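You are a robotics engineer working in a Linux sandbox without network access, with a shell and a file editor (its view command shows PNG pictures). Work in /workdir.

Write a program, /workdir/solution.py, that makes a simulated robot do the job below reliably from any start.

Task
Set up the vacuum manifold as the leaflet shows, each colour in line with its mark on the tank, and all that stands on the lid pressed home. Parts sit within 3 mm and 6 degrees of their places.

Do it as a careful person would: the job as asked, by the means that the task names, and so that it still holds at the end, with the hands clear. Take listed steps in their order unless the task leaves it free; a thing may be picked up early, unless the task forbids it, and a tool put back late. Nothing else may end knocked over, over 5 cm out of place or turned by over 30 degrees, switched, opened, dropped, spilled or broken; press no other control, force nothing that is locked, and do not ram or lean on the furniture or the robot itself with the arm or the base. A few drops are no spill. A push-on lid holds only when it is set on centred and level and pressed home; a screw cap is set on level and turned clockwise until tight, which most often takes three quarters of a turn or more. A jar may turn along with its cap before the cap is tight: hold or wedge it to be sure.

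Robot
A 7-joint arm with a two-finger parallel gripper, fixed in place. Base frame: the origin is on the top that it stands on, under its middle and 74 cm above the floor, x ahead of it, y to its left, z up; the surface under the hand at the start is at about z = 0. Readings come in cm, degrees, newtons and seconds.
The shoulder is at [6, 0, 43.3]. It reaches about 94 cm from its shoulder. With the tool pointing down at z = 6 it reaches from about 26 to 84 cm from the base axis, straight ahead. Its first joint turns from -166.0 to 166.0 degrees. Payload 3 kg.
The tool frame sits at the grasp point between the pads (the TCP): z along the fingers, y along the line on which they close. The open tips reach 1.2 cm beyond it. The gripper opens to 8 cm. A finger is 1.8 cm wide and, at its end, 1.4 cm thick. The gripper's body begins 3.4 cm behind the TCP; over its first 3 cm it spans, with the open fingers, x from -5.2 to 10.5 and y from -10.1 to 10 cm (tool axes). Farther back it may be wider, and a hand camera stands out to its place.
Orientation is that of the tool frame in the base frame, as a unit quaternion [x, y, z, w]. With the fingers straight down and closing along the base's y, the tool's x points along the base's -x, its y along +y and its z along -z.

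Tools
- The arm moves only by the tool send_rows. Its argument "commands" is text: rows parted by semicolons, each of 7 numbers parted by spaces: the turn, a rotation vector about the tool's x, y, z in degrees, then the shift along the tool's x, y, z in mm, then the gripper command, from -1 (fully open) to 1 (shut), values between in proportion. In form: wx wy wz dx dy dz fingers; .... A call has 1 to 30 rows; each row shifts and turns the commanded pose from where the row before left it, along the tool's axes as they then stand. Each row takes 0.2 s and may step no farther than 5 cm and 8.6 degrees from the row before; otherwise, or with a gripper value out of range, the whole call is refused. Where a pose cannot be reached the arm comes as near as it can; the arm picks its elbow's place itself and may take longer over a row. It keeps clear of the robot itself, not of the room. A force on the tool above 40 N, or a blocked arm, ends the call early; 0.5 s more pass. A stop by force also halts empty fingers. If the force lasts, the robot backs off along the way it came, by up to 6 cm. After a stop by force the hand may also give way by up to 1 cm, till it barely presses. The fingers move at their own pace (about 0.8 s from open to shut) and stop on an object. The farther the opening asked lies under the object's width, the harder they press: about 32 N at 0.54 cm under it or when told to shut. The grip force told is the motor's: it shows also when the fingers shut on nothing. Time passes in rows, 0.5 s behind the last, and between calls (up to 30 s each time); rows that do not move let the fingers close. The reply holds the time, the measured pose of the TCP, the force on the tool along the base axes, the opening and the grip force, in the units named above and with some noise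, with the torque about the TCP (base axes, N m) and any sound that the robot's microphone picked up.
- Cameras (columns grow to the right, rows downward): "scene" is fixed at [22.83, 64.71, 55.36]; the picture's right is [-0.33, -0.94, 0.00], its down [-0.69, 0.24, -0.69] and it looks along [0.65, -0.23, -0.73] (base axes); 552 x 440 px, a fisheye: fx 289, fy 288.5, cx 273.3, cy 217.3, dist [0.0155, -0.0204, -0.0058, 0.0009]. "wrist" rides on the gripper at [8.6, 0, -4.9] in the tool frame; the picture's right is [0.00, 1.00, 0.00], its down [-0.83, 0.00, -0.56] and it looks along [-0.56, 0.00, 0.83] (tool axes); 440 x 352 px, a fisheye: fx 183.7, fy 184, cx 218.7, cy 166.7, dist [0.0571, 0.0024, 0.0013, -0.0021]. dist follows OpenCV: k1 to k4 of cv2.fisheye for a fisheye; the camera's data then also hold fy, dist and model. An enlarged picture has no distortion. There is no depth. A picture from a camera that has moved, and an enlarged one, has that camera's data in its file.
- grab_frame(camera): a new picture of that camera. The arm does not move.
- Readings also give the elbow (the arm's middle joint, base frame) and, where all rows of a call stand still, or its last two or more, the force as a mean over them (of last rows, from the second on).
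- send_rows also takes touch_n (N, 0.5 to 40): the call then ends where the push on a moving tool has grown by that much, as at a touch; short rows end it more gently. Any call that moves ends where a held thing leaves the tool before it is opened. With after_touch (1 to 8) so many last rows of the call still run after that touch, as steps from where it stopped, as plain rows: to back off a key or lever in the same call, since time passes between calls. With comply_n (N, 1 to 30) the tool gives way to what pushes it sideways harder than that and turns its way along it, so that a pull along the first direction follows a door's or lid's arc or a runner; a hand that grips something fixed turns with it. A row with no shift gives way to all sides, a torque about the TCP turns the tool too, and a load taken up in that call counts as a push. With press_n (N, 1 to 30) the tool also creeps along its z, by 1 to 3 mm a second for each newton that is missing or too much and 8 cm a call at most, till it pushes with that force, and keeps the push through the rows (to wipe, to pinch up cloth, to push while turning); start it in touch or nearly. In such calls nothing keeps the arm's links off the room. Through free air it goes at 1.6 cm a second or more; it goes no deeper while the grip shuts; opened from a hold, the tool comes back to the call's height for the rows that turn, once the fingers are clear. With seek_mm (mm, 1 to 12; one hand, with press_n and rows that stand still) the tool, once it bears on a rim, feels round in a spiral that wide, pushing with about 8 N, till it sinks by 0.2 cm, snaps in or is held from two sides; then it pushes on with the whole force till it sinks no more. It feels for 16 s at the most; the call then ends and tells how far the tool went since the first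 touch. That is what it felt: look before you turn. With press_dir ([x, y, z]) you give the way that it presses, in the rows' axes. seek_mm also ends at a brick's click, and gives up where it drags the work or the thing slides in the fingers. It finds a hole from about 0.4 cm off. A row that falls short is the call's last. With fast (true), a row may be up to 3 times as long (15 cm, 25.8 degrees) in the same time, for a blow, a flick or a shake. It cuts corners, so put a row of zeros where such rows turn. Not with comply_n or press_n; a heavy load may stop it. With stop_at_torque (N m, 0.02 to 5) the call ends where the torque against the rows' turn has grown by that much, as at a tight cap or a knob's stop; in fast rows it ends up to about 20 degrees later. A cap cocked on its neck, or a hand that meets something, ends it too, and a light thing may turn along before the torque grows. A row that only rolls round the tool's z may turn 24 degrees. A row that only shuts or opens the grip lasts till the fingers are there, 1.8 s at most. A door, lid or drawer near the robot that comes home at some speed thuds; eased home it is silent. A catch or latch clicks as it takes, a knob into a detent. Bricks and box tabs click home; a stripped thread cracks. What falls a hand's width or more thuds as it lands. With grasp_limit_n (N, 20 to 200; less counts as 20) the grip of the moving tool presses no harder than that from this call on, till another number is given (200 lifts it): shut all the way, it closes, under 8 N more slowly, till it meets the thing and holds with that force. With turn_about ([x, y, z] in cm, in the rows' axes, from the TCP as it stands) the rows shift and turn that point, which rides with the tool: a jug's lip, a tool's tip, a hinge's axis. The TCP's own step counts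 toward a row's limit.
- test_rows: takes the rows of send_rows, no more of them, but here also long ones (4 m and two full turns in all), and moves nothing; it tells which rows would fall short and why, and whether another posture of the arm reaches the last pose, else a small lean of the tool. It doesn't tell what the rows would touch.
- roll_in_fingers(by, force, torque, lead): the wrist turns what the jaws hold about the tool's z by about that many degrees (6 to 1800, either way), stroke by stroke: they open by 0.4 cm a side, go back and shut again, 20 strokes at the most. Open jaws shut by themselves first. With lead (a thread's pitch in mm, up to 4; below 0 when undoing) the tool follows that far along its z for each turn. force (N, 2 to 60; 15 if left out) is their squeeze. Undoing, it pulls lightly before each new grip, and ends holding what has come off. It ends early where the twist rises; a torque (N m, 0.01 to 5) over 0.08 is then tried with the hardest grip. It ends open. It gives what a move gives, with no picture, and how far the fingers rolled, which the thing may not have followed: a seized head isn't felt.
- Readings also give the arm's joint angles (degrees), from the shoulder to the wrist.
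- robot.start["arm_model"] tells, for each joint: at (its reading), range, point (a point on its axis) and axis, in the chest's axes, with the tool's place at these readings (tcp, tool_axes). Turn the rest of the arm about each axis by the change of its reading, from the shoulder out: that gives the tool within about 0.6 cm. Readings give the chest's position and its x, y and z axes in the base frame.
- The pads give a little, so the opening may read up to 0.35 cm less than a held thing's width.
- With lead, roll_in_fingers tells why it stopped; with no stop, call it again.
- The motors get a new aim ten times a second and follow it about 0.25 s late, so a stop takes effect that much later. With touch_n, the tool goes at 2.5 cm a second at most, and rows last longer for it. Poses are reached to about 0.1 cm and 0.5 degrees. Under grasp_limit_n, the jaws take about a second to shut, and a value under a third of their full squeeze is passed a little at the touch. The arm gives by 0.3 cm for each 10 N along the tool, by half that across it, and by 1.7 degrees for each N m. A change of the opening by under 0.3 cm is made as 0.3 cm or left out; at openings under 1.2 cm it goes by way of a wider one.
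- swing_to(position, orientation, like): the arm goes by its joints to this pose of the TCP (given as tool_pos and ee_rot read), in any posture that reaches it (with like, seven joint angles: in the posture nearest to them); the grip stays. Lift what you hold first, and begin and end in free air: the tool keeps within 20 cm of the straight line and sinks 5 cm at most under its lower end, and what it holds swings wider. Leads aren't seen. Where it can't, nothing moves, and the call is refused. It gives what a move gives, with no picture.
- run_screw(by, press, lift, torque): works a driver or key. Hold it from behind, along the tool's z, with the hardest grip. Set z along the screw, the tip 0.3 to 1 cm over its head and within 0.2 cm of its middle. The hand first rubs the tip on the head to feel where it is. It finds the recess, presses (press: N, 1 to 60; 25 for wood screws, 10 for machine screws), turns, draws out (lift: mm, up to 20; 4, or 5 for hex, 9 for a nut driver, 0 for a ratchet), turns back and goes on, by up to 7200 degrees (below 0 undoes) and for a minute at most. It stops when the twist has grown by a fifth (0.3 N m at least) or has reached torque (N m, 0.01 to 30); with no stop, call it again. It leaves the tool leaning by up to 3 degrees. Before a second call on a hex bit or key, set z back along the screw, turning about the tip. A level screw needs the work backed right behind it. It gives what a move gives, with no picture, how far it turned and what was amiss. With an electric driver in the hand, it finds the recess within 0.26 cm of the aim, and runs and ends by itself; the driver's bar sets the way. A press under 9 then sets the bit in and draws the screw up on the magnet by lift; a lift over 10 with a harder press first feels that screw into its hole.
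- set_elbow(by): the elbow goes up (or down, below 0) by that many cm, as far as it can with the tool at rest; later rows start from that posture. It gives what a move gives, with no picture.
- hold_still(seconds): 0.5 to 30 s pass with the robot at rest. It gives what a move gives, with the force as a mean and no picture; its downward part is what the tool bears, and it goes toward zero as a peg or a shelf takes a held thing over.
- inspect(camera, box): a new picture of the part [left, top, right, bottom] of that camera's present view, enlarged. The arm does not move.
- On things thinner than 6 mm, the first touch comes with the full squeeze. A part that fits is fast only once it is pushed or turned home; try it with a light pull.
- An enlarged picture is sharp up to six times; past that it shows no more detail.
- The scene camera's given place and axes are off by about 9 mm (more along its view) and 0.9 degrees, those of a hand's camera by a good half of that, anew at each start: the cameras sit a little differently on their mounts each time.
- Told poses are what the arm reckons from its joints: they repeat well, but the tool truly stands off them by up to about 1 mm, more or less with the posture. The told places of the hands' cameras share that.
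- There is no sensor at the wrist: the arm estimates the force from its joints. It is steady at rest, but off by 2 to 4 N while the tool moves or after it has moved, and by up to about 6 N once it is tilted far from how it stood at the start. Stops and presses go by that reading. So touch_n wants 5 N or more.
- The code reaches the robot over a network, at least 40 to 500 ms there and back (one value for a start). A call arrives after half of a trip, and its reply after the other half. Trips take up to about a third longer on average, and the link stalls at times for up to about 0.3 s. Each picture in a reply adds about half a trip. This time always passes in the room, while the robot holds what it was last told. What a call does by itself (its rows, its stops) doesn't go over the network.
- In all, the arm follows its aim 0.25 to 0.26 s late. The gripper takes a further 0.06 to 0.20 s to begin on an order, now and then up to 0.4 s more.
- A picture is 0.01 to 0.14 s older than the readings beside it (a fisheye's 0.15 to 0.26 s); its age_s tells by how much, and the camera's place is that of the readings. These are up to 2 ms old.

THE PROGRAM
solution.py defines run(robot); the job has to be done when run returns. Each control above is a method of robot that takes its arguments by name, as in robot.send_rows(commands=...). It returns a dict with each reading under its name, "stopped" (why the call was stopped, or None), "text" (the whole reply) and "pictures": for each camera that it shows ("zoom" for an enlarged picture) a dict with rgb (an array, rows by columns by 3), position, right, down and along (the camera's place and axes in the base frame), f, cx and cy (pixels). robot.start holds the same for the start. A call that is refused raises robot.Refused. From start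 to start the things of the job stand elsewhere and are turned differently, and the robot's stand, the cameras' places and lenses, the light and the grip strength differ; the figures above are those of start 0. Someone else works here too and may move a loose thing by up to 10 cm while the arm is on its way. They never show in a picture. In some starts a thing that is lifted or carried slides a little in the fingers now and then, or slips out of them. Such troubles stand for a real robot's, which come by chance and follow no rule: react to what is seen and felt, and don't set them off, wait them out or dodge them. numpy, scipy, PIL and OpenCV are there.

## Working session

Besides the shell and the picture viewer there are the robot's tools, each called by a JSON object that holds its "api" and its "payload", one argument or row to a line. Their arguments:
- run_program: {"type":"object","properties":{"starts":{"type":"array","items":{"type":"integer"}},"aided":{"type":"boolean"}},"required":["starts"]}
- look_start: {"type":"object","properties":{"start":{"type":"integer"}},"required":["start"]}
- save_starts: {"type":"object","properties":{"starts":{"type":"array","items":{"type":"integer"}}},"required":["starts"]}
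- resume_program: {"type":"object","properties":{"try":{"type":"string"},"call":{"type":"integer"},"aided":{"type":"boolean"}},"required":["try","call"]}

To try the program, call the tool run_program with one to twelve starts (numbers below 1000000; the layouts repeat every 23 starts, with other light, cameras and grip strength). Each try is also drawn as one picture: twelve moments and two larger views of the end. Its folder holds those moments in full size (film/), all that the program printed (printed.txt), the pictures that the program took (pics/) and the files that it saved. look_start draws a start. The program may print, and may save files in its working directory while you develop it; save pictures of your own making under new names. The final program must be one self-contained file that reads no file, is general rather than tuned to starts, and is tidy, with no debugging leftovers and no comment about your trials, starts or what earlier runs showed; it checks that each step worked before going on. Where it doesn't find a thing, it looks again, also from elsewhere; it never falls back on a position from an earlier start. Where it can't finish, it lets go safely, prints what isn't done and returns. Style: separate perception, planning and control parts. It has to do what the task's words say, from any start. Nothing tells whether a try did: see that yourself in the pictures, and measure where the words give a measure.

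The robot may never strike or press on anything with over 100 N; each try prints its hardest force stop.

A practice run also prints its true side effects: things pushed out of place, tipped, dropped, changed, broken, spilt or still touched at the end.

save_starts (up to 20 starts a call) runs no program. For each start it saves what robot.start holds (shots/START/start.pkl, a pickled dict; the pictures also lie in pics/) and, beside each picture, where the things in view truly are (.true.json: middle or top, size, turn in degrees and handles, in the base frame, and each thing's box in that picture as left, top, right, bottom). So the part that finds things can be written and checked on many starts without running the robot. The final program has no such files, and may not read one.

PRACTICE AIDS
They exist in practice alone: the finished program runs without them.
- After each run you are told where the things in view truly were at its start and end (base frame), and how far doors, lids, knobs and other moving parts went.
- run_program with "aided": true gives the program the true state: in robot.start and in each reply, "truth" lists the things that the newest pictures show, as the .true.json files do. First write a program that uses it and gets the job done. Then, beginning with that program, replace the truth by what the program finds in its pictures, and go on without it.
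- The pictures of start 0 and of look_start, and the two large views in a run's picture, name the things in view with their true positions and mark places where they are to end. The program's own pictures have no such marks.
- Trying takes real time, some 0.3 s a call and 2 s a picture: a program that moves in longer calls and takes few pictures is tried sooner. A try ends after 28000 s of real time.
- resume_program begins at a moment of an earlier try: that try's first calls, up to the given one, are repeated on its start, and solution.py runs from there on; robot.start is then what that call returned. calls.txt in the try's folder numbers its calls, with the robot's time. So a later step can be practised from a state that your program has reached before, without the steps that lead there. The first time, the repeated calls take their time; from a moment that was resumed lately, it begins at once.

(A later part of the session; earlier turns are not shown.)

```bash
cd /workdir; cat src/c_percept.py
```

```text
# ======================================================================================
# Perception
# ======================================================================================

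class Picture:
    """One picture of the hand camera, with the camera's told pose and its lens."""

    def __init__(self, data):
        self.data = data
        self.image = cv2.GaussianBlur(data["rgb"].astype(np.float32), (0, 0), 0.8)
        self.told = shift(*data["position"])
        axes = np.array([data["right"], data["down"], data["along"]]).T
        self.told[:3, :3] = Rotation.from_matrix(axes).as_matrix()

    def project(self, points):
        """The pixels of points given in the camera's frame."""
        lens = self.data
        if "dist" in lens:
            radius = np.hypot(points[:, 0], points[:, 1]) + 1e-9
            angle = np.minimum(np.arctan2(radius, points[:, 2]), 1.5)
            scale = angle * np.polyval([*lens["dist"][::-1], 1], angle ** 2) / radius
        else:
            scale = 1 / np.maximum(points[:, 2], 1e-3)
        focal = [lens["f"], lens.get("fy", lens["f"])]
        return points[:, :2] * scale[:, None] * focal + [lens["cx"], lens["cy"]]

    def shows(self, pixels, border=4):
        rows, columns = self.image.shape[:2]
        inside = ((pixels > border) & (pixels < [columns - border - 1, rows - border - 1])).all(1)
        if "dist" in self.data:
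            off_centre = np.linalg.norm(pixels - [self.data["cx"], self.data["cy"]], axis=1)
            inside &= off_centre < 1.15 * self.data["f"]
        return inside

    def sample(self, pixels):
        """The colours at an array of pixels that has two leading axes."""
        return cv2.remap(self.image, pixels.astype(np.float32), None, cv2.INTER_LINEAR,
                         borderMode=cv2.BORDER_REPLICATE)


def unhidden(points, eye, blocks):
    free = np.ones(len(points), bool)
    for block in blocks:
        if not block.clear:
            free &= ~block.hides(points, eye)
    return free


Edges = namedtuple("Edges", "points pixels normals found")


def find_edges(picture, outline, blocks, in_camera, reach):
    """Looks for each visible sample's edge within so many pixels of where it should be."""
    eye = invert(in_camera)[:3, 3]
    samples = outline.seen_from(eye)
    pixels = picture.project(apply(in_camera, samples.points))
    visible = picture.shows(pixels) & unhidden(samples.points, eye, blocks)
    if not visible.any():
        return Edges(np.zeros((0, 3)), np.zeros((0, 2)), np.zeros((0, 2)), np.zeros(0, bool))
    points, tangents, outward, tones = (column[visible] for column in samples)
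    pixels = pixels[visible]
    along = picture.project(apply(in_camera, points + 0.02 * tangents)) - pixels
    along /= np.linalg.norm(along, axis=1, keepdims=True) + 1e-12
    normals = along[:, ::-1] * [1, -1]
    out = picture.project(apply(in_camera, points + 0.02 * outward)) - pixels
    normals *= np.sign((normals * out).sum(1, keepdims=True))

    offsets = np.arange(-reach - 1.5, reach + 1.6, 0.5)
    across = pixels[:, None] + offsets[:, None] * normals[:, None]
    colours = sum(picture.sample(across + k * along[:, None]) for k in (-1.5, 0, 1.5)) / 3
    profile = (colours * tones[:, None]).sum(2)
    fall = profile[:, :-2] - profile[:, 2:]
    before, middle, after = fall[:, :-2], fall[:, 1:-1], fall[:, 2:]
    peaks = np.where((middle >= before) & (middle > after), middle, 0)
    best = (peaks * np.exp(-0.5 * (offsets[2:-2] / reach) ** 2)).argmax(1)
    pick = np.arange(len(points)), best
    curve = np.minimum(before[pick] - 2 * middle[pick] + after[pick], -1e-6)
    offset = offsets[2:-2][best] + np.clip(0.25 * (before[pick] - after[pick]) / curve, -.25, .25)
    floor = 1.0 + 0.012 * colours.mean((1, 2))
    return Edges(points, pixels + offset[:, None] * normals, normals, peaks[pick] > floor)


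Sight = namedtuple("Sight", "picture outline blocks in_camera")
Fit = namedtuple("Fit", "values support count")


def fit_edges(sights, spread, reaches):
    """Finds the values for which the outlines lie on the pictures' edges.

    Each sight's in_camera(values) is its thing's pose in the camera's frame; spread says
    how far from zero each value may be. The support is the share of the visible edges that
    agree, counted apart for the thing's x and y, whichever is the less.
    """
    spread = np.r_[spread, 0.5]
    values = np.zeros(len(spread))

    def misses(values, edges):
        return np.concatenate([
            ((sight.picture.project(apply(sight.in_camera(values), seen.points)) - seen.pixels)
             * seen.normals).sum(1) for sight, seen in zip(sights, edges)]) + values[-1]

    for reach in reaches:
        edges = [find_edges(*sight[:3], sight.in_camera(values), reach) for sight in sights]
        found = np.concatenate([seen.found for seen in edges])
        if found.sum() < 8:
            return Fit(values[:-1], 0.0, 0)
        miss = misses(values, edges)
        slopes = np.array([misses(values + 1e-3 * unit, edges) - miss
                           for unit in np.eye(len(values))]).T / 1e-3
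        step = np.zeros(len(values))
        for scale in np.geomspace(reach, max(0.5, reach / 6), 10):
            weights = found / (1 + ((miss + slopes @ step) / scale) ** 2) / (2 * scale) ** 2
            normal = slopes.T @ (weights[:, None] * slopes) + np.diag(spread ** -2.0)
            step = -np.linalg.solve(normal, slopes.T @ (weights * miss) + values / spread ** 2)
        values = values + step
    tolerance = np.concatenate([np.full(len(seen.found), 0.9 + sight.picture.data["f"] / 700)
                                for sight, seen in zip(sights, edges)])
    agree = found & (np.abs(miss + slopes @ step) < tolerance)
    pull = slopes[:, :2] ** 2 * np.concatenate([
        (apply(sight.in_camera(values), seen.points) ** 2).sum(1, keepdims=True)
        / sight.picture.data["f"] ** 2 for sight, seen in zip(sights, edges)])
    support = (pull[agree].sum(0) / (pull.sum(0) + 0.04 * pull.sum() + 1e-9)).min()
    return Fit(values[:-1], support, int(agree.sum()))


def search_plane(picture, camera, outline, height, centre, radius, count):
    """The likeliest upright poses of a flat outline in a level plane, best first."""
    cell = 0.4
    margin = int(13 / cell)
    size = 2 * int(radius / cell) + 1
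    line = (np.arange(size + 2 * margin) - size // 2 - margin) * cell
    grid = np.stack(np.meshgrid(centre[0] + line, centre[1] + line, [height]), -1).reshape(-1, 3)
    in_camera = apply(invert(camera), grid)
    pixels = picture.project(in_camera)
    shown = (picture.shows(pixels) & (in_camera[:, 2] > 0)).reshape(len(line), len(line))
    plane = picture.sample(pixels.reshape(len(line), len(line), 2))
    floor = 0.2 * cv2.blur(plane.mean(2), (3, 3)) + 6
    ways = np.arange(16) * np.pi / 8
    samples = outline.seen_from(np.array([0, 0, 1e3]))
    tones, tone_of = np.unique(samples.tones, axis=0, return_inverse=True)
    replies = []
    for tone in tones:
        channel = plane @ tone.astype(np.float32)
        dx, dy = (cv2.Sobel(channel, -1, *order, scale=-0.25) for order in ((1, 0), (0, 1)))
        gain = shown / (np.hypot(dx, dy) + floor)
        replies.append([cv2.dilate(((dx * np.cos(way) + dy * np.sin(way)) * gain).astype("f"),
                                   cv2.getStructuringElement(cv2.MORPH_CROSS, (3, 3)))
                        for way in ways])
    yaws = np.arange(0, 360, 3.0)
    best, best_yaw = np.full((size, size), -1, "f"), np.zeros((size, size))
    for yaw in yaws:
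        cells = np.rint(apply(shift(yaw=yaw), samples.points)[:, :2] / cell).astype(int) + margin
        outward = np.arctan2(samples.outward[:, 1], samples.outward[:, 0]) + np.radians(yaw)
        score = np.zeros((size, size), "f")
        for (x, y), way, tone in zip(cells, np.rint(outward * 8 / np.pi) % 16, tone_of.ravel()):
            score += replies[tone][int(way)][y:y + size, x:x + size]
        best_yaw[score > best] = yaw
        np.maximum(best, score, out=best)
    places = []
    for _ in range(count):
        row, column = np.unravel_index(best.argmax(), best.shape)
        places.append((centre[0] + line[column + margin], centre[1] + line[row + margin],
                       best_yaw[row, column]))
        cv2.circle(best, (int(column), int(row)), int(2.5 / cell), -1, -1)
    return places


def colour_shares(picture, camera, points):
    """For each of the kit's colours, the share of the points that show it."""
    pixels = picture.project(apply(invert(camera), points))
    hue, saturation, value = cv2.cvtColor(picture.sample(pixels[None]), cv2.COLOR_RGB2HSV)[0].T
    vivid = picture.shows(pixels) & (saturation > 0.5) & (value > 20)
    return {colour: np.mean(vivid & (np.abs(wrapped(hue - middle)) < width))
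            for (colour, middle), width in zip(HUES.items(), (20, 16, 45, 35))}


class Eye:
    """The hand camera: takes pictures and fits the models to them."""

    def __init__(self, robot, arm):
        self.robot, self.arm = robot, arm
        self.lens = Picture(robot.start["pictures"]["wrist"])
        self.in_hand = invert(arm.pose) @ self.lens.told
        self.mount = np.eye(4)

    def camera(self, picture):
        return picture.told @ self.mount

    def wide(self):
        return Picture(self.robot.grab_frame(camera="wrist")["pictures"]["wrist"])

    def zoom(self, points):
        """An enlarged picture that takes in the points, as far as the lens allows."""
        camera = self.arm.pose @ self.in_hand @ self.mount
        pixels = self.lens.project(apply(invert(camera), points))
        centre = np.array([self.lens.data["cx"], self.lens.data["cy"]])
        pixels = np.clip(pixels, centre - [180, 140], centre + [180, 105])
        box = [*np.floor(pixels.min(0) - 8), *np.ceil(pixels.max(0) + 8)]
        reply = self.robot.inspect(camera="wrist", box=[int(side) for side in box])
        return Picture(reply["pictures"]["zoom"])

    def fit(self, picture, outline, pose, blocks, spread, reach, pivot=None):
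        """The pose near the given one that suits the picture, and how well it does.

        The spread is given along and about the axes of the pivot, the reach in cm.
        """
        pivot = pose if pivot is None else pivot
        camera = self.camera(picture)
        to_camera, rest = invert(camera) @ pivot, invert(pivot) @ pose
        sight = Sight(picture, outline, [block.placed(invert(pose)) for block in blocks],
                      lambda values: to_camera @ nudge(values) @ rest)
        first = max(3.0, reach * picture.data["f"] / np.linalg.norm(to_camera[:3, 3]))
        reaches = [first, *np.geomspace(first, 2.5, 2 + int(np.log2(first / 2.5) * 1.5)), 2.5]
        fit = fit_edges([sight], spread, reaches)
        return pivot @ nudge(fit.values) @ rest, fit

    def search(self, picture, outline, level, base, blocks, centre, radius, count=4):
        """Poses of a thing that stands at the base height, anywhere round the centre."""
        results = []
        for x, y, yaw in search_plane(picture, self.camera(picture), outline, base + level,
                                      centre, radius, count):
            results.append(self.fit(picture, outline, shift(x, y, base, yaw), blocks,
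                                    [2, 2, 0.3, 0.02, 0.02, 5], 0.6))
        return sorted(results, key=lambda result: -result[1].support)

    def calibrate(self, views, tank):
        """Works out how the camera sits on its mount from pictures of the tank's rim."""
        def sight(picture, blocks):
            return Sight(picture, tank.outline, [block.placed(invert(pose)) for block in blocks],
                         lambda values: invert(picture.told @ mount @ nudge(values[3:9]))
                         @ pose @ shift(values[0], values[1], 0, values[2]))

        pose, mount = at_height(tank.pose, 0), self.mount
        fit = fit_edges([sight(*view) for view in views], [1, 1, 2, .6, .6, .6, .8, .8, .8],
                        [16, 16, 12, 8, 6, 4, 3, 2.5, 2.5])
        if fit.support < 0.7:
            return False
        self.mount = mount @ nudge(fit.values[3:9])
        tank.put(pose @ shift(fit.values[0], fit.values[1], 0, fit.values[2]))
        return True
```

```bash
cd /workdir; cat src/d_plan.py src/e_control.py
```

```text
# ======================================================================================
# Planning
# ======================================================================================

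HIGHWAY = 27.0
EASY_RADII = (40.0, 64.0)
OPENING_TO_TAKE, OPENING_TO_LEAVE = 1.2, 0.55


def joints_for(hand):
    """The joint angles for a pose with the elbow straight above the reach, or None."""
    twists = np.radians(np.arange(JOINT_RANGES[6, 0], JOINT_RANGES[6, 1], 1.0))
    fingers = hand[:3, 2]
    offsets = np.outer(np.sin(twists), hand[:3, 1]) - np.outer(np.cos(twists), hand[:3, 0])
    x, y, z = (hand[:3, 3] - HAND_LENGTH * fingers - WRIST_OFFSET * offsets
               - [*SHOULDER, SHOULDER_HEIGHT]).T
    upper, lower = np.hypot(ARM_LENGTHS, ELBOW_OFFSET)
    kinks = np.arctan2(ELBOW_OFFSET, ARM_LENGTHS)
    bend = np.arccos(np.clip((x * x + y * y + z * z - upper ** 2 - lower ** 2)
                             / (2 * upper * lower), -1, 1))
    azimuth, elbow = np.arctan2(y, x), bend + kinks.sum()
    shoulder = (np.arctan2(np.hypot(x, y), z) - kinks[0]
                - np.arctan2(lower * np.sin(bend), upper + lower * np.cos(bend)))
    pitch = shoulder + elbow
    forearm = np.c_[np.sin(pitch) * np.cos(azimuth), np.sin(pitch) * np.sin(azimuth), np.cos(pitch)]
    across, hinge = np.c_[-np.sin(azimuth), np.cos(azimuth), 0 * x], np.cross(offsets, fingers)
    roll = np.arctan2((np.cross(across, hinge) * forearm).sum(1), (across * hinge).sum(1))
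    wrist = np.arctan2((forearm * offsets).sum(1), forearm @ fingers)
    joints = np.degrees(np.c_[azimuth, shoulder, 0 * x, elbow, roll, wrist, twists])
    square = np.diff(np.sign((forearm * hinge).sum(1)), append=np.nan)
    joints = joints[(np.abs(square) > 0)
                    & ((joints > JOINT_RANGES[:, 0]) & (joints < JOINT_RANGES[:, 1])).all(1)]
    return joints[np.abs(joints[:, 4]).argmin()] if len(joints) else None


def reachable(hand):
    return joints_for(hand) is not None


def hand_skin(opening):
    """Points on the hand's surface, in the tool frame."""
    body = np.concatenate([block.skin(1.0) for block in HAND_BODY])
    return np.concatenate([body] + [block.skin(0.4) for block in finger_blocks(opening)])


def clearance(points, obstacles):
    """The least distance of the points from the obstacles and the table, up to 2 cm."""
    points = np.asfortranarray(points)
    low, high = points.min(0), points.max(0)
    least = min(2.0, low[2])
    for block in obstacles:
        centre = block.pose[:3, 3]
        if np.linalg.norm(centre - np.clip(centre, low, high)) < np.linalg.norm(block.half) + least:
            least = min(least, block.distance(points).min())
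    return least


def route(start, goal):
    """Poses from a high pose to where the arm has room to turn, and from there to the goal."""
    stops = [to_polar(pose) for pose in (start, start, goal, goal)]
    if np.abs(stops[0] - stops[3])[[1, 3, 4]].max() < 15:
        stops[1:3] = [stops[0]] * 2
    else:
        for stop in stops[1:3]:
            stop[0] = np.clip(stop[0], *EASY_RADII)
    legs = []
    for first, second in itertools.pairwise(stops):
        count = int(np.ceil(np.linalg.norm((second - first) / [4, 3.5, 4, 8, 8]) - 0.01))
        legs.append([from_polar(*stop) for stop in np.linspace(first, second, count + 1)[1:]])
    return legs[0], (legs[1] + legs[2])[:-1] + [goal]


def straightened(poses):
    """The poses without those that lie on the straight way between their neighbours."""
    kept = poses[:1]
    for pose, after in itertools.pairwise(poses[1:]):
        part, whole = step_between(kept[-1], pose), step_between(kept[-1], after)
        share = np.clip(part @ whole / (whole @ whole + 1e-12), 0, 1)
        if np.linalg.norm(part - share * whole) > 0.01:
            kept.append(pose)
    return kept + poses[-1:]


def way_up(hand, skin, obstacles, first_rise):
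    """Poses up to the highway, sidestepping what hangs over the hand or what it holds."""
    start = raised(hand, first_rise)
    if not reachable(start):
        return None
    frontier = [(0, 0, (0, 0, 0, 0), [start], clearance(apply(start, skin), obstacles))]
    seen = set()
    moves = [(0, 0, 1, 0), (1, 0, 0, 0), (0, 1, 0, 0), (0, -1, 0, 0), (0, 0, 0, 1),
             (0, 0, 0, -1), (-1, 0, 0, 0)]
    radius, azimuth, z, twist, lean = to_polar(start)
    rest = invert(from_polar(radius, azimuth, z, twist, lean)) @ start
    while frontier and len(seen) < 400:
        _, sidesteps, cell, poses, room = heapq.heappop(frontier)
        if cell in seen:
            continue
        seen.add(cell)
        if any(cell):
            outward, sideways, up, turn = cell
            pose = from_polar(radius + 1.5 * outward, azimuth + 86 * sideways / radius,
                              min(z + 2 * up, HIGHWAY), twist + 8 * turn, lean) @ rest
            needed, room = min(0.7, room - 0.05), clearance(apply(pose, skin), obstacles)
            if room < max(needed, 0.1) or not reachable(pose):
                continue
            poses = poses + [pose]
        if poses[-1][2, 3] > HIGHWAY - 0.01:
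            return poses
        for move in moves:
            after, cost = tuple(np.add(cell, move)), sidesteps + 1 - move[2]
            heapq.heappush(frontier, (cost - 1.5 * after[2] + 1e-6 * len(seen), cost, after,
                                      poses, room))
    return None


def awkwardness(hand, heading, skin, obstacles):
    """The cost of a hand pose: askew, twisted or cramped. It is infinite where it can't be."""
    joints = joints_for(hand)
    room = 0 if joints is None else clearance(apply(hand, skin), obstacles)
    if room < 0.1:
        return np.inf
    folded = max(0.0, joints[3] - 162) + max(0.0, -10 - joints[5])
    return (0.05 * abs(wrapped(2 * heading)) + 0.02 * abs(joints[6]) + 0.05 * abs(joints[4])
            + folded + 60 * max(0.0, 0.7 - room))


# hand: the tool's pose in the thing's frame; way_in: from the highway down to the grasp;
# way_out: from the grasp up to the highway.
Grasp = namedtuple("Grasp", "hand way_in way_out")


class Planner:
    """Chooses grasps, and ways to and from them, that the arm reaches and that are free."""

    def __init__(self, bench):
        self.bench = bench

    def placing(self, thing, in_thing, target):
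        """What it costs to bring a thing held so to the target, and the target's best turn."""
        skin = hand_skin(thing.kind.width + OPENING_TO_LEAVE)
        obstacles = self.bench.blocks(self.bench.family(thing))
        options = []
        for heading in ([heading_of(in_thing)] if thing.kind.keyed else range(0, 360, 15)):
            turned = target @ shift(yaw=heading - heading_of(in_thing))
            hand = turned @ in_thing
            if reachable(at_height(hand, HIGHWAY)):
                options.append((awkwardness(hand, heading, skin, obstacles), turned))
        return min(options, key=lambda option: option[0], default=(np.inf, None))

    def grasp(self, thing, target):
        """The most upright grasp that takes the thing from its place and to the target."""
        kind, pose = thing.kind, thing.pose
        open_skin, shut_skin = hand_skin(kind.width + OPENING_TO_TAKE), hand_skin(kind.width)
        others = self.bench.blocks(self.bench.family(thing))
        options = []
        for lean in range(-40, 29, 4):
            to_place = None
            for heading in range(0, 360, 180 if kind is CARRIER else 15):
                in_thing = hand_pose([0, 0, kind.grip + abs(lean) * kind.lean_rise], heading, lean)
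                cost = abs(lean) + awkwardness(pose @ in_thing, heading, open_skin, others)
                if cost < np.inf and (kind.keyed or to_place is None):
                    to_place = self.placing(thing, in_thing, target)[0]
                if cost < np.inf and to_place < np.inf:
                    options.append((cost + to_place, in_thing))
        for _, in_thing in sorted(options, key=lambda option: option[0])[:40]:
            hand = pose @ in_thing
            load = np.concatenate([block.skin(0.7) for block in thing.blocks(invert(in_thing))])
            way_in = way_up(hand, open_skin, others + thing.blocks(), kind.height - kind.grip + 2)
            way_out = way_in and way_up(hand, np.r_[shut_skin, load], others, thing.depth() + 0.8)
            if way_out:
                return Grasp(in_thing, way_in[::-1] + [hand], way_out)
        raise Stuck(f"there is no free way to the {thing.name}")


# ======================================================================================
# Control
# ======================================================================================

class Arm:
    """Moves the tool and the fingers, and keeps their latest readings."""

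    def __init__(self, robot):
        self.robot = robot
        self.fingers = -1.0
        self.gripped = None
        self.snapped = False
        self._note(robot.start)
        self.aim = self.pose

    def _note(self, reply):
        self.pose = shift(*reply["tool_pos"])
        self.pose[:3, :3] = Rotation.from_quat(reply["ee_rot"]).as_matrix()
        self.opening, self.joints = reply["opening"], reply["joint angles"]
        self.force = np.array(reply["wrist_force"])
        self.snapped |= any(line.startswith("heard") and "snap" in line
                            for line in reply["text"].splitlines())

    def _send(self, steps, **options):
        """Runs steps of the tool; tells why they were stopped, if they were."""
        stopped = None
        for first in range(0, len(steps), 30):
            rows = [[*step[3:], *(10 * step[:3]), self.fingers] for step in steps[first:first + 30]]
            reply = self.robot.send_rows(
                commands=";".join(" ".join(f"{x:.4f}" for x in row) for row in rows), **options)
            self._note(reply)
            stopped = reply["stopped"]
            if stopped:
                break
        if stopped or not steps[-1].any():
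            self.aim = self.pose
        self._check_grip()
        return stopped

    def _check_grip(self):
        if self.gripped and self.opening < self.gripped - 0.45:
            self.gripped = None
            raise Dropped("it slipped out of the fingers")

    def follow(self, poses, stride=4.5, touch=None, rest=0, ease_in=False):
        """Goes through the poses, then rests for some rows. False if it touched on the way."""
        chain = [self.aim]
        for last, pose in itertools.pairwise(straightened([self.aim, *poses])):
            whole = step_between(last, pose)
            count = int(np.ceil(max(np.linalg.norm(whole[:3]) / stride,
                                    np.linalg.norm(whole[3:]) / 8.3, 1e-3)))
            shares = np.arange(1, count + 1) / count
            if ease_in and len(chain) == 1:
                shares = np.r_[0.15 / count, 0.45 / count, shares]
            chain += [last @ nudge(whole * share) for share in shares]
        steps, last = [step_between(*pair) for pair in itertools.pairwise(chain)], chain[-1]
        self.aim = last
        stopped = self._send(steps + [np.zeros(6)] * rest, **({"touch_n": touch} if touch else {}))
        if stopped and not touch:
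            raise Trouble(f"the arm was stopped: {stopped}")
        if not stopped and np.linalg.norm((last - self.pose)[:3, 3]) > 0.7:
            self.aim = self.pose
            raise Trouble("the arm fell short of its aim")
        return not stopped

    def travel(self, way, goals):
        """Goes up the way, high over the bench to the first goal, and on through the others."""
        to_room, onward = route(way[-1] if way else self.aim, goals[0])
        if way or to_room:
            self.follow(way + to_room)
        if abs(self.joints[2]) > 15:
            self._note(self.robot.set_elbow(by=30))
            self._check_grip()
        self.follow([*onward, *goals[1:]], rest=2)

    def set_fingers(self, opening):
        """Has the fingers go to an opening during the next move."""
        self.gripped = None
        self.fingers = float(np.clip(1 - opening / 4, -1, 1))

    def open_to(self, opening):
        self.set_fingers(opening)
        self._send([np.zeros(6)])

    def grip(self, width):
        """Shuts the fingers; True if they hold something of that width."""
        self.open_to(0)
        if -0.4 < self.opening - width < 0.25:
            self.gripped = self.opening
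        return self.gripped is not None

    def press(self, force, rows=8, **options):
        """Pushes straight down; the aim slants inward because the arm yields outward."""
        way = shift(yaw=to_polar(self.aim)[1])[:3, :3] @ [-0.22, 0, -1]
        self._send([np.zeros(6)] * rows, press_n=force,
                   press_dir=(way @ self.aim[:3, :3]).tolist(), **options)
```

```bash
cd /workdir; cat src/f_job.py; cat dev/hooks.py
```

```text
# ======================================================================================
# Looking round: where to put the camera, and what its pictures say of the bench
# ======================================================================================

class Lookout:
    """Finds the things on the bench and keeps their places up to date."""

    def __init__(self, arm, eye, bench):
        self.arm, self.eye, self.bench = arm, eye, bench

    def hiding(self, without=()):
        """All that may hide something from the camera."""
        hand = HAND_BODY[:1] + finger_blocks(self.arm.opening)
        return self.bench.blocks(without) + [block.placed(self.arm.pose) for block in hand]

    def go_to(self, *goals):
        """Brings the hand up from wherever it is, over to a high pose, and on through others."""
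        arm, way = self.arm, None
        if arm.aim[2, 3] < HIGHWAY - 1:
            held = [thing for thing in self.bench.things if thing.holder is arm]
            way = way_up(arm.aim, hand_skin(arm.opening), self.bench.blocks(held), 1.0)
        arm.travel(way or [], goals)

    def overviews(self, near):
        """Wide pictures from high up: first from over a place, then from elsewhere."""
        radius, azimuth = to_polar(near)[:2]
        for reach, turn in ((np.clip(radius, 46, 66), 0), (52, 25), (52, -25), (52, 60),
                            (52, -60), (52, 110), (52, -110)):
            if abs(azimuth + turn) < 120:
                self.go_to(from_polar(reach, azimuth + turn, 40, 0, -20))
                yield self.eye.wide()

    def candidates(self, thing, near, base=0.0):
        """Places where a flat thing seems to stand, each with an enlarged picture of it."""
        family = self.bench.family(thing.root())
        for picture in self.overviews(near):
            hiding = self.hiding(family)
            for pose, fit in self.eye.search(picture, thing.outline, thing.level, base, hiding,
                                             self.arm.pose[:2, 3], 48, 6):
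                taken = [other.pose for other in self.bench.things
                         if other.holder is None and other.pose is not None and other not in family]
                if fit.support < 0.3 or any(np.linalg.norm((pose - other)[:2, 3]) < 7
                                            for other in taken):
                    continue
                closer = self.eye.zoom(thing.corners(pose))
                pose, fit = self.eye.fit(closer, thing.outline, pose, hiding + thing.blocks(pose),
                                         [2, 2, 0.3, 0.02, 0.02, 5], 0.6)
                if fit.support > 0.55:
                    yield pose, closer
        raise Stuck(f"the {thing.name} is nowhere to be seen")

    def survey(self):
        bench = self.bench
        self.arm.follow([at_height(self.arm.aim, 40)])
        for pose, _ in self.candidates(bench.tank, self.arm.aim):
            bench.tank.put(at_height(pose, 0))
            if self.study_tank():
                break
        for thing in (bench.lid, bench.carrier):
            thing.put(at_height(next(self.candidates(thing, bench.tank.pose))[0], 0))
        plans = dict(TRAY_PLANS)
        for pose, closer in self.candidates(make_tray(), bench.tank.pose):
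            self.read_tray(at_height(pose, 0), closer, plans)
            if not plans:
                break

    def study_tank(self):
        """Calibrates the camera on the tank's rim and reads which way round its marks run."""
        tank, views = self.bench.tank, []
        for turn, back in ((0, 0), (-70, 5), (70, 5)):
            heading = to_polar(tank.pose)[1] + wrapped(2 * (yaw_of(tank.pose)
                                                            - to_polar(tank.pose)[1])) / 2 + turn
            hand = hand_pose([*tank.pose[:2, 3], HIGHWAY], heading) @ shift(x=back)
            if reachable(hand):
                self.go_to(hand)
                views.append((self.eye.zoom(tank.corners()), self.hiding([tank])))
        if not self.eye.calibrate(views, tank):
            return False
        patch = np.array([[x, -4.0, MARK_HEIGHT + z] for x in (-0.6, 0, 0.6) for z in (-0.2, 0.2)])
        for pose in (tank.pose, tank.pose @ shift(yaw=180)):
            for picture, _ in views:
                camera = self.eye.camera(picture)
                if (invert(pose) @ camera)[1, 3] < -8 and all(
                        colour_shares(picture, camera, apply(pose @ shift(x), patch))[colour] > 0.4
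                        for colour, x in STATIONS.items()):
                    tank.put(pose)
                    return True
        return False

    def read_colours(self, picture, kind, poses):
        """The colours of four parts that stand at the poses, and how plainly they show."""
        camera, shares = self.eye.camera(picture), []
        for pose in poses:
            x, y, _ = apply(invert(pose), camera[:3, 3])
            x, y = np.array([x, y]) * kind.width / 2 / np.hypot(x, y)
            band = [[x, y, z] for z in np.linspace(*COLOURED_BANDS[kind], 8)]
            shares.append(colour_shares(picture, camera, apply(pose, band)))
        totals = sorted((sum(share[colour] for share, colour in zip(shares, order)), order)
                        for order in itertools.permutations(HUES))
        return totals[-1][1], totals[-1][0] - totals[-2][0]

    def read_tray(self, pose, picture, plans):
        """Tells by its parts which tray this is and which way round, and notes them."""
        for name, turned in itertools.product(plans, (pose, pose @ shift(yaw=180))):
            tray, parts, plainness = make_tray(), [], []
            tray.name = name
            tray.put(turned)
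            for kind, seats in plans[name].items():
                colours = [None] * len(seats)
                if kind in COLOURED_BANDS:
                    colours, plain = self.read_colours(picture, kind, [turned @ s for s in seats])
                    plainness.append(plain)
                for seat, colour in zip(seats, colours):
                    parts.append(make_part(kind, colour))
                    parts[-1].holder, parts[-1].seat = tray, seat
            if min(plainness) < 0.5:
                continue
            self.bench.things += [tray, *parts]
            turned, fit = self.eye.fit(picture, self.bench.outline(tray), turned, self.hiding(),
                                       [0.3, 0.3, 0.08, 0.01, 0.01, 1], 0.2)
            if fit.support > 0.55:
                tray.put(turned)
                del plans[name]
                return
            del self.bench.things[-1 - len(parts):]

    def find_again(self, thing):
        """Searches for something that has been moved, along with all that it bears."""
        bench, root = self.bench, thing.root()
        mark = bench.lid if bench.lid.holder is root else root
        before = mark.pose
        pose, _ = next(self.candidates(mark, before, before[2, 3]))
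        if mark.kind is None and abs(wrapped(yaw_of(pose) - yaw_of(before))) > 90:
            pose = pose @ shift(yaw=180)
        mark.seen_at(at_height(pose, before[2, 3]))

    def picture_of(self, point, radius, *more):
        cube = Block(shift(*point), [radius, radius, 1.0]).corners()
        return self.eye.zoom(np.concatenate([cube, *more]))

    def locate(self, thing, picture, reach):
        """Notes where a thing stands now; tells how far from where it was thought to be."""
        root = thing.root()
        root.put(at_height(root.pose, 0))
        pose, fit = self.eye.fit(picture, self.bench.outline(thing), thing.pose, self.hiding(),
                                 [1, 1, 0.08, 0.01, 0.01, 3], reach)
        if fit.support < 0.45 or fit.count < 30:
            raise Lost(thing)
        moved = np.abs(thing.corners(pose) - thing.corners()).max()
        thing.seen_at(pose)
        return moved

    def locate_held(self, thing):
        """Notes how a thing sits between the fingers, if it has slid since it was gripped."""
        picture = self.eye.zoom(thing.corners())
        pose, fit = self.eye.fit(picture, thing.outline, thing.pose, self.hiding(),
                                 [0.05, 0.03, 0.2, 0.3, 1, 1], 0.35, self.arm.pose)
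        sight = self.eye.camera(picture)[:3, 3] - thing.corners()
        slide = np.cross(thing.corners(pose) - thing.corners(), sight)
        slide = (np.linalg.norm(slide, axis=1) / np.linalg.norm(sight, axis=1)).max()
        NOTE("slide %.2f" % slide)
        if fit.support > 0.4 and (slide > 0.2 or thing.kind in (CARRIER, LID)):
            thing.put(pose, self.arm)
        return fit.support > 0.4

    def offset(self, thing, seat, picture):
        """How far a thing is seen to stand off a seat on its holder, or None if it isn't seen."""
        target = thing.holder.pose @ seat
        pose, fit = self.eye.fit(picture, thing.outline, target, self.hiding(),
                                 [0.1, 0.1, 0.3, 1, 1, 2], 0.4)
        return step_between(target, pose) if fit.support > 0.4 else None


# ======================================================================================
# The job
# ======================================================================================

Step = namedtuple("Step", "thing holder seat")


def leaflet_steps(bench):
    """What goes where, in the leaflet's order."""
    tank, carrier, lid = bench.tank, bench.carrier, bench.lid
    steps = [Step(carrier, tank, shift(z=TANK_FLOOR))]
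    steps += [Step(*bench.parts(VIAL, colour), carrier, shift(x, 0, CARRIER_FLOOR))
              for colour, x in STATIONS.items()]
    steps.append(Step(lid, tank, shift(z=TANK_RIM - LID.entry)))
    steps.append(Step(*bench.parts(GAUGE), lid, shift(z=SOCKET_TOP - GAUGE.entry)))
    steps += [Step(stopper, lid, shift(x, 0, PORT_TOP - STOPPER.entry))
              for stopper, x in zip(bench.parts(STOPPER), END_PORTS)]
    steps += [Step(*bench.parts(TAP, colour), lid, shift(x, 0, PORT_TOP - TAP.entry))
              for colour, x in STATIONS.items()]
    steps += [Step(*bench.parts(CARTRIDGE, colour), *bench.parts(TAP, colour),
                   shift(z=TAP.height - CARTRIDGE.entry)) for colour in STATIONS]
    return steps


class Job:
    def __init__(self, robot):
        self.arm, self.bench = Arm(robot), Bench()
        self.lookout = Lookout(self.arm, Eye(robot, self.arm), self.bench)
        self.planner = Planner(self.bench)

    def take(self, thing, target):
        arm, lookout, kind = self.arm, self.lookout, thing.kind
        grasp, planned = self.planner.grasp(thing, target), thing.pose
        high = sum(pose[2, 3] > grasp.way_in[-1][2, 3] + 5.5 for pose in grasp.way_in)
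        arm.set_fingers(kind.width + OPENING_TO_TAKE)
        lookout.go_to(*grasp.way_in[:high])
        picture = lookout.picture_of(planned[:3, 3] + [0, 0, 2], 6)
        if lookout.locate(thing.root(), picture, 0.6) > 1.0:
            raise Trouble(f"the {thing.name} has been moved")
        moved = thing.pose @ invert(planned)
        if not arm.follow([moved @ pose for pose in grasp.way_in[high - 1:]], 0.5, touch=8):
            raise Trouble(f"the hand touched something on its way to the {thing.name}")
        if not arm.grip(kind.width):
            arm.open_to(kind.width + OPENING_TO_TAKE)
            raise Trouble(f"the fingers did not get hold of the {thing.name}")
        thing.put(thing.pose, arm)
        NOTE("gripped", thing, thing.pose @ grasp.hand)
        thing.seat[1, 3] = 0.0
        arm.follow([moved @ pose for pose in grasp.way_out], stride=3.0, ease_in=True)

    def put(self, thing, holder, seat):
        arm, lookout, kind = self.arm, self.lookout, thing.kind
        target = self.planner.placing(thing, invert(thing.seat), holder.pose @ seat)[1]
        if target is None:
            raise Stuck(f"the {thing.name} cannot be brought to its place")
        seat = invert(holder.pose) @ target
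        landmark = self.bench.lid if holder.kind is TAP else holder

        def hand(rise):
            return raised(holder.pose @ seat, rise) @ invert(thing.seat)

        def look(reach):
            mouth = raised(holder.pose @ seat, kind.entry)[:3, 3]
            lookout.locate(landmark, lookout.picture_of(mouth, 7), reach)

        if holder is self.bench.tank:
            aside = shift(*(holder.pose[:3, 1] * -16))
            lookout.go_to(aside @ at_height(hand(0), HIGHWAY), aside @ at_height(hand(0), 21))
            lookout.locate(holder, lookout.eye.zoom(holder.corners()), 0.8)
            arm.follow([at_height(hand(0), 21), hand(kind.entry + 1.5)], rest=2)
        else:
            lookout.go_to(at_height(hand(0), HIGHWAY))
            look(0.8)
            arm.follow([at_height(hand(0), HIGHWAY), hand(kind.entry + 1.2)], rest=2)
            look(0.25)
        lookout.locate_held(thing)
        arm.follow([hand(kind.entry + 0.5)], stride=1.0, rest=1)
        NOTE("aligned", thing, hand(kind.entry + 0.5))
        arm.snapped = False
        arm.follow([hand(kind.entry + 0.45), hand(-0.4)], stride=0.3 if kind.entry < 2 else 0.5, touch=7)
        NOTE("inserted", thing, hand(0))
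        if (arm.pose - hand(0))[2, 3] > kind.entry - 0.15 and kind is not LID:
            arm.press(10, seek_mm=4)
            NOTE("sought", thing, hand(0))
        if kind is LID:
            arm.press(12, 4)
        elif kind.press:
            for force in (20, 26, 30):
                if not arm.snapped:
                    arm.press(force, 6)
                    NOTE("pressed %d" % force, thing, hand(0))
        if kind.press:
            arm.press(2, 5)
            NOTE("eased", thing, hand(0))
        thing.holder, thing.seat = holder, seat
        arm.open_to(kind.width + OPENING_TO_LEAVE)
        arm.follow([raised(arm.aim, 7)], ease_in=True, rest=2)
        picture = lookout.picture_of(thing.pose[:3, 3] + [0, 0, 2], 6, thing.corners())
        try:
            lookout.locate(landmark, picture, 0.25)
        except Lost:
            print("lost after release")
        NOTE("offset", lookout.offset(thing, seat, picture))

    def carry_out(self, thing, holder, seat):
        for _ in range(4):
            try:
                if thing.holder is not self.arm:
                    self.take(thing, holder.pose @ seat)
                return self.put(thing, holder, seat)
            except Lost as lost:
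                print(lost)
                self.lookout.find_again(lost.thing)
            except Dropped:
                raise
            except Trouble as trouble:
                print(trouble)
        raise Stuck(f"the {thing.name} could not be put in its place")

    def run(self):
        self.lookout.survey()
        for step in leaflet_steps(self.bench):
            self.carry_out(*step)
        self.lookout.go_to(at_height(self.arm.aim, 34))


def run(robot):
    try:
        Job(robot).run()
    except (Stuck, Trouble) as problem:
        print("Not done:", problem)


# ---------------------------------------------------------------- DEV HOOKS
import pickle, time, traceback
np.set_printoptions(precision=2, suppress=True, linewidth=220)
DEV = dict(log=[], n=0, truth=None, job=None, t0=time.process_time(), w0=time.time())


def _say(*a):
    print("[%d %.0f]" % (DEV["n"], DEV.get("t", 0)), *a)


def NOTE(what, *a):
    arm = DEV["job"].arm
    if len(a) == 2:
        d = arm.pose[:3, 3] - a[1][:3, 3]
        _say("  ", what, "d", d, "F", arm.force, "op", arm.opening)
    else:
        _say("  ", what, *a)


class Spy:
    def __init__(s, robot):
        s.r = robot; s.start = robot.start; s.Refused = robot.Refused

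    def __getattr__(s, name):
        f = getattr(s.r, name)

        def call(**kw):
            r = f(**kw); DEV["n"] += 1; DEV["t"] = r.get("time_s", DEV.get("t", 0))
            if r.get("truth"): DEV["truth"] = r["truth"]
            extra = [l for l in r["text"].split("\n") if l and l.split(":")[0] not in (
                "time_s", "tool_pos", "ee_rot", "wrist_force", "torque", "opening", "finger_force", "joint angles", "elbow",
                "chest position", "chest axes")]
            if name in ("send_rows", "swing_to"):
                extra = [l[:260] for l in extra if not (l.startswith("ran") or "mean" in l or l.startswith("joints allow"))]
                extra = [l.replace("the force on the tool changed by as much as was asked; the commanded pose now lies on the row's line, as far along as the tool got", "TOUCH") for l in extra]
                if extra: _say("      ~", name, extra, r["tool_pos"], r["joint angles"] if abs(r["joint angles"][2]) > 15 else "")
            if name == "set_elbow": _say("      ~ elbow", [l[:150] for l in extra], r["joint angles"])
            return r
        return call


_fit = Eye.fit


def fit(self, picture, outline, pose, blocks, spread, reach, pivot=None):
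    new, f = _fit(self, picture, outline, pose, blocks, spread, reach, pivot)
    if "dist" not in picture.data:
        import sys
        who = sys._getframe(1); th = who.f_locals.get("thing"); tag = "%s %s" % (who.f_code.co_name, th.name if th else "")
        _say("   fit", tag, "sup %.2f n %d" % (f.support, f.count), f.values)
        DEV["log"].append(dict(tag="%d %s" % (DEV["n"], tag), pic=picture.data, mount=self.mount, outline=outline.rows, tubes=outline.tubes, pose0=pose, pose=new,
                               blocks=[(b.pose, b.half, b.rounding, b.clear) for b in blocks], spread=spread, reach=reach, pivot=pivot, hand=self.arm.pose,
                               sup=f.support, truth=DEV["truth"], name=th.name if th else ""))
    return new, f


Eye.fit = fit
_cal = Eye.calibrate


def calibrate(self, views, tank):
    ok = _cal(self, views, tank)
    _say("calibrate", ok, step_between(np.eye(4), self.mount), tank.pose[:3, 3], yaw_of(tank.pose))
    for p, b in views:
        _fit2 = self.fit(p, tank.outline, tank.pose, b, [1, 1, .08, .01, .01, 3], .3)
    return ok


Eye.calibrate = calibrate
_grasp = Planner.grasp


def grasp(self, thing, *a, **k):
    g = _grasp(self, thing, *a, **k)
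    _say("GRASP", thing.name, to_polar(thing.pose @ g.hand), "ways", len(g.way_in), len(g.way_out))
    return g


Planner.grasp = grasp
CENTRES = dict(carrier=(0, 0, 3.2), vial=(0, 0, 2.9), lid=(0, 0, 1.9), gauge=(0, 0, 1.85), stopper=(0, 0, 1.25), tap=(0, -.3, 1.9), cartridge=(0, 0, 3.3))


def true_of(thing):
    T = DEV["truth"]
    if not T: return None
    T = T["things"] if isinstance(T, dict) else T
    c = [t for t in T if (thing.name if thing.kind is not STOPPER else "stopper") in t["name"]]
    me = apply(thing.pose, CENTRES[thing.kind.name])
    return min(c, key=lambda t: np.linalg.norm(me - t["centre"])) if c else None


def report(thing, tag):
    t = true_of(thing)
    if t:
        d = (np.array(t["centre"]) - apply(thing.pose, CENTRES[thing.kind.name])) @ DEV["job"].arm.pose[:3, :3]
        dy = wrapped(t["yaw"] - yaw_of(thing.pose))
        bad = np.abs(d).max() > 0.2 or abs(t["tilt"] - tilt_of(thing.pose)) > 2 or (thing.kind.keyed and abs(dy) > 2)
        _say("   TRUE" + ("!" if bad else ""), tag, thing.name, d, "yaw %.1f tilt %s/%.1f" % (dy, t["tilt"], tilt_of(thing.pose)))


_held = Lookout.locate_held


def held(self, thing, *a):
    seat = thing.seat.copy()
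    r = _held(self, thing, *a)
    new = thing.seat; thing.seat = seat; report(thing, "held"); thing.seat = new
    if not np.allclose(new, seat): report(thing, "held-after")
    return r


Lookout.locate_held = held
_init = Job.__init__


def init(self, robot):
    _init(self, robot); DEV["job"] = self


Job.__init__ = init
_run = run


def run(robot):
    try:
        _run(Spy(robot))
    except Exception:
        print(traceback.format_exc())
    _say("wall", time.time() - DEV["w0"], DEV["w0"])
    for t in DEV["job"].bench.things:
        if t.holder is None and t.pose is not None: _say("END", t.name, t.pose[:3, 3], "%.1f" % yaw_of(t.pose))
    for l in DEV["log"]:
        l["pic"] = dict(l["pic"]); 
    pickle.dump(DEV["log"], open("log.pkl", "wb"))
    _say("cpu %.0f" % (time.process_time() - DEV["t0"]))
```

View /workdir/start0/pics/000_wrist.png

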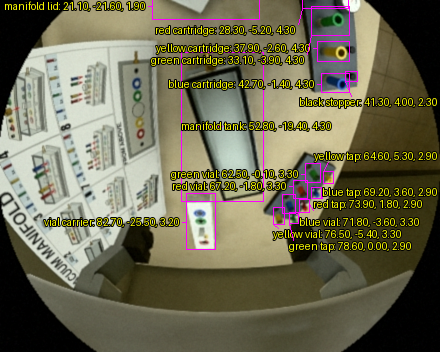

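```bash
cd /workdir; ls runs; ls runs/010* | head -30; cat dev/v4.py; cat dev/v2.py; cat dev/show.sh; cat dev/x_stats.py; cat dev/v3.py
```

```text
003_start3
004_start3
005_start2
006_start1
007_start3
008_start1
009_start1
009_start8
010_start0
010_start1
010_start10
010_start11
010_start12
010_start2
010_start3
010_start4
010_start5
010_start6
010_start7
010_start9
011_start9
012_start9
runs/010_start0:
calls.txt
film
film.png
log.pkl
pics
printed.txt
solution.py

runs/010_start1:
calls.txt
film
film.png
log.pkl
pics
printed.txt
solution.py

runs/010_start10:
calls.txt
film
film.png
log.pkl
pics
printed.txt
solution.py

runs/010_start11:
calls.txt
film
import sys; sys.argv=sys.argv[:1]
exec(open('/workdir/dev/view.py').read().split("if __name__")[0])
ims=[]
def wire(im,p,ic,pts,c):
    u=(p.project(apply(ic,pts))+.5)*2-.5
    cv2.polylines(im,[(u*16).astype(np.int32)],False,c,1,cv2.LINE_AA,4)
for s,name,yaw in ((0,'red',0),(9,'red',24.2),(10,'red',11.4),(3,'green',0),(4,'yellow',0),(12,'blue',0)):
    L=load('010_start%d'%s); l=[l for l in L if 'held %s tap'%name in l['tag']][0]; p,o,bl,e=unpack(l)
    im=cv2.resize(np.clip(p.data['rgb']*1.3,0,255).astype(np.uint8),None,fx=2,fy=2,interpolation=cv2.INTER_CUBIC)
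    ic=invert(e.camera(p))@l['pose']@shift(yaw=yaw); a=np.linspace(0,2*np.pi,40); Z=1.85
    for y in (0.85,-1.2): wire(im,p,ic,np.c_[.33*np.cos(a),0*a+y,Z+.33*np.sin(a)],(0,255,255))
    for y in (-1.2,-1.5): wire(im,p,ic,np.array([[-.8,y,Z-.25],[.8,y,Z-.25],[.8,y,Z+.25],[-.8,y,Z+.25],[-.8,y,Z-.25]]),(255,0,255))
    ims.append(im[:600,140:800])
mont(ims,3,640)
import sys; A=sys.argv[1:]; sys.argv=sys.argv[:1]
exec(open('/workdir/dev/view.py').read().split("if __name__")[0])
ims=[];lab=[]
for run in A[0].split(','):
    L=load(run)
    for tag in A[1].split(','):
      for i,l in enumerate(L):
        if tag in l['tag']:
            ims.append(draw(*unpack(l),l['pose'],l['pose0'],gain=float(A[4]) if len(A)>4 else 1)); lab.append('%s %d %s %.2f'%(run[4:],i,l['tag'],l['sup']))
mont(ims,int(A[2]),int(A[3]),labels=lab)
#!/bin/bash
f=/workdir/runs/$1/log.txt; [ -f $f ] || f=/workdir/runs/$1/printed.txt
awk -v a=$2 -v b=$3 '{n=$1; gsub(/\[/,"",n); if ($0 ~ /^\[/) cur=n+0; if (cur>=a && cur<=b) print}' $f | sed "s/'stops so far: [0-9]*, the hardest at [0-9]* N',* *//; s/; the commanded pose.*'\]/]/" | grep -v "send_rows \[\]" | cut -c1-${4:-175}

_carry = Job.carry_out
def carry(self, thing, holder, seat):
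    if holder.pose is None: return
    try:
        _carry(self, thing, holder, seat)
        report(thing, "seated")
    except Dropped as e:
        _say("DROPPED", thing.name, self.arm.pose[:3, 3], self.arm.opening, self.arm.force)
        r = self.arm.robot.hold_still(seconds=1.5); _say(r["text"].split("\n")[-1])
        self.arm.set_fingers(6)
        self.lookout.go_to(at_height(self.arm.aim, 34))
        p = self.lookout.eye.wide(); _say("LIES", true_of(thing))
        DEV["log"].append(dict(tag="drop " + thing.name, pic=p.data, mount=self.lookout.eye.mount, truth=DEV["truth"], sup=0))
        thing.put(None)
        if thing.kind in (LID, CARRIER): raise
    except Stuck as e:
        _say("STUCK", e)
        if thing.holder is self.arm or thing.kind in (LID, CARRIER): raise
Job.carry_out = carry
import sys; A=sys.argv[1:]; sys.argv=sys.argv[:1]
exec(open('/workdir/dev/view.py').read().split("if __name__")[0])
ims=[];lab=[]
for spec in A[0].split():
    run,calls=spec.split(':'); L=load(run)
    for c in calls.split(','):
      for i,l in enumerate(L):
        if l['tag'].startswith(c.replace('_',' ')+' ') or l['tag']==c.replace('_',' '):
            ims.append(draw(*unpack(l),l['pose'],l['pose0'],gain=float(A[3]) if len(A)>3 else 1)); lab.append('%s %d %s %.2f'%(run[4:],i,l['tag'],l['sup']))
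mont(ims,int(A[1]),int(A[2]),labels=lab)
```

```bash
cd /workdir; for s in 6 9; do echo "== $s"; grep -n "GRASP stopper\|GRASP red tap\|GRASP red cart\|GRASP yellow cart" runs/010_start$s/printed.txt; done; n=$(grep "GRASP stopper" runs/010_start6/printed.txt | tail -1 | sed 's/^\[\([0-9]*\).*/\1/'); dev/show.sh 010_start6 $n $((n+24)) 260
```

```text
== 6
132:[151 253] GRASP stopper [ 35.22   9.02   3.37 -48.34   0.  ] ways 13 13
152:[172 288] GRASP stopper [ 30.23   8.5    3.36 -78.92   0.  ] ways 14 14
173:[195 327] GRASP red tap [69.11 -0.56  4.76 -6.41  0.  ] ways 13 12
256:[285 468] GRASP red cartridge [ 21.5   -8.14   6.57 -20.52  -8.  ] ways 17 17
277:[305 505] GRASP yellow cartridge [ 31.08  -1.69   6.52 -14.08  -0.  ] ways 11 11
== 9
141:[147 254] GRASP stopper [ 41.25  14.35   3.35 -11.2    0.  ] ways 13 13
172:[167 286] GRASP stopper [ 37.15  18.6    3.33 -37.16   0.  ] ways 13 13
203:[187 320] GRASP red tap [67.96 13.66  4.74  9.41  0.  ] ways 13 12
335:[275 459] GRASP red cartridge [25.98 22.59  6.54 41.84 -8.  ] ways 13 13
367:[296 495] GRASP yellow cartridge [34.05 11.35  6.59 30.66 -0.  ] ways 11 11
[172 288]    fit locate lid sup 0.77 n 141 [ 0.1  -0.07  0.03  0.    0.   -0.19]
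[172 288]    fit offset stopper sup 0.93 n 45 [-0.   -0.02 -0.03 -0.19 -0.12  0.  ]
[172 288]    offset [-0.   -0.02 -0.03 -0.19 -0.12  0.  ]
[172 288]    TRUE seated stopper [-0.09 -0.07  0.08] yaw -0.1 tilt 0/0.3
[172 288] GRASP stopper [ 30.23   8.5    3.36 -78.92   0.  ] ways 14 14
[174 292]       ~ elbow ['out of reach, approached as far as the arm can: row 1'] [7.0, 27.0, -25.7, 109.4, 15.4, 47.2, -25.0]
[176 298]    fit locate cartridge tray sup 0.76 n 224 [ 0.03 -0.01  0.07  0.   -0.   -0.04]
[178 303]    gripped d [ 0.06 -0.06 -0.06] F [ 0.8 -0.5 -0.2] op 1.21
[181 308]       ~ elbow ['out of reach, approached as far as the arm can: row 1'] [33.5, -9.0, -25.9, 155.8, -7.9, 32.5, -72.6]
[183 312]    fit locate lid sup 0.80 n 118 [ 0.01  0.01 -0.02 -0.    0.    0.2 ]
[185 314]    fit locate lid sup 0.67 n 83 [ 0.1   0.05  0.1   0.    0.   -0.21]
[186 314]    fit locate_held stopper sup 0.57 n 29 [-0.03 -0.   -0.06  0.08  0.22 -0.  ]
[186 314]    slide 0.06
[186 314]    TRUE! held stopper [-20.04   0.07   2.2 ] yaw 30.4 tilt 0/0.3
[187 315]    aligned d [ 0.05  0.03 -0.  ] F [-0.5 -0.4  0.3] op 1.21
[188 317]       ~ send_rows ['stopped in row 5: TOUCH'] [45.69, -17.5, 12.81] [1.6, 23.6, -18.9, 146.0, 34.1, 13.5, -47.0]
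[188 317]    inserted d [-0.06  0.01  0.58] F [-0.3 -0.4 -0.8] op 1.21
[189 319]    pressed 20 d [-0.02  0.02  0.54] F [-2.2  0.5 22.7] op 1.21
[190 321]    pressed 26 d [0.03 0.01 0.49] F [ 0.7  1.7 26.3] op 1.21
[191 323]    pressed 30 d [ 0.15 -0.    0.22] F [ 3.1 -0.6 31.4] op 1.21
[192 324]    eased d [-0.08  0.01  0.28] F [ 0.5 -1.3  2.9] op 1.21
[195 327]    fit locate lid sup 0.53 n 113 [ 0.09 -0.04  0.06  0.    0.    0.27]
[195 327]    fit offset stopper sup 0.28 n 21 [-0.21  0.    0.37 -0.02 -0.46 -0.  ]
[195 327]    offset None
[195 327]    TRUE! seated stopper [-20.1    0.03   0.23] yaw 29.9 tilt 0/1.5
[195 327] GRASP red tap [69.11 -0.56  4.76 -6.41  0.  ] ways 13 12
```

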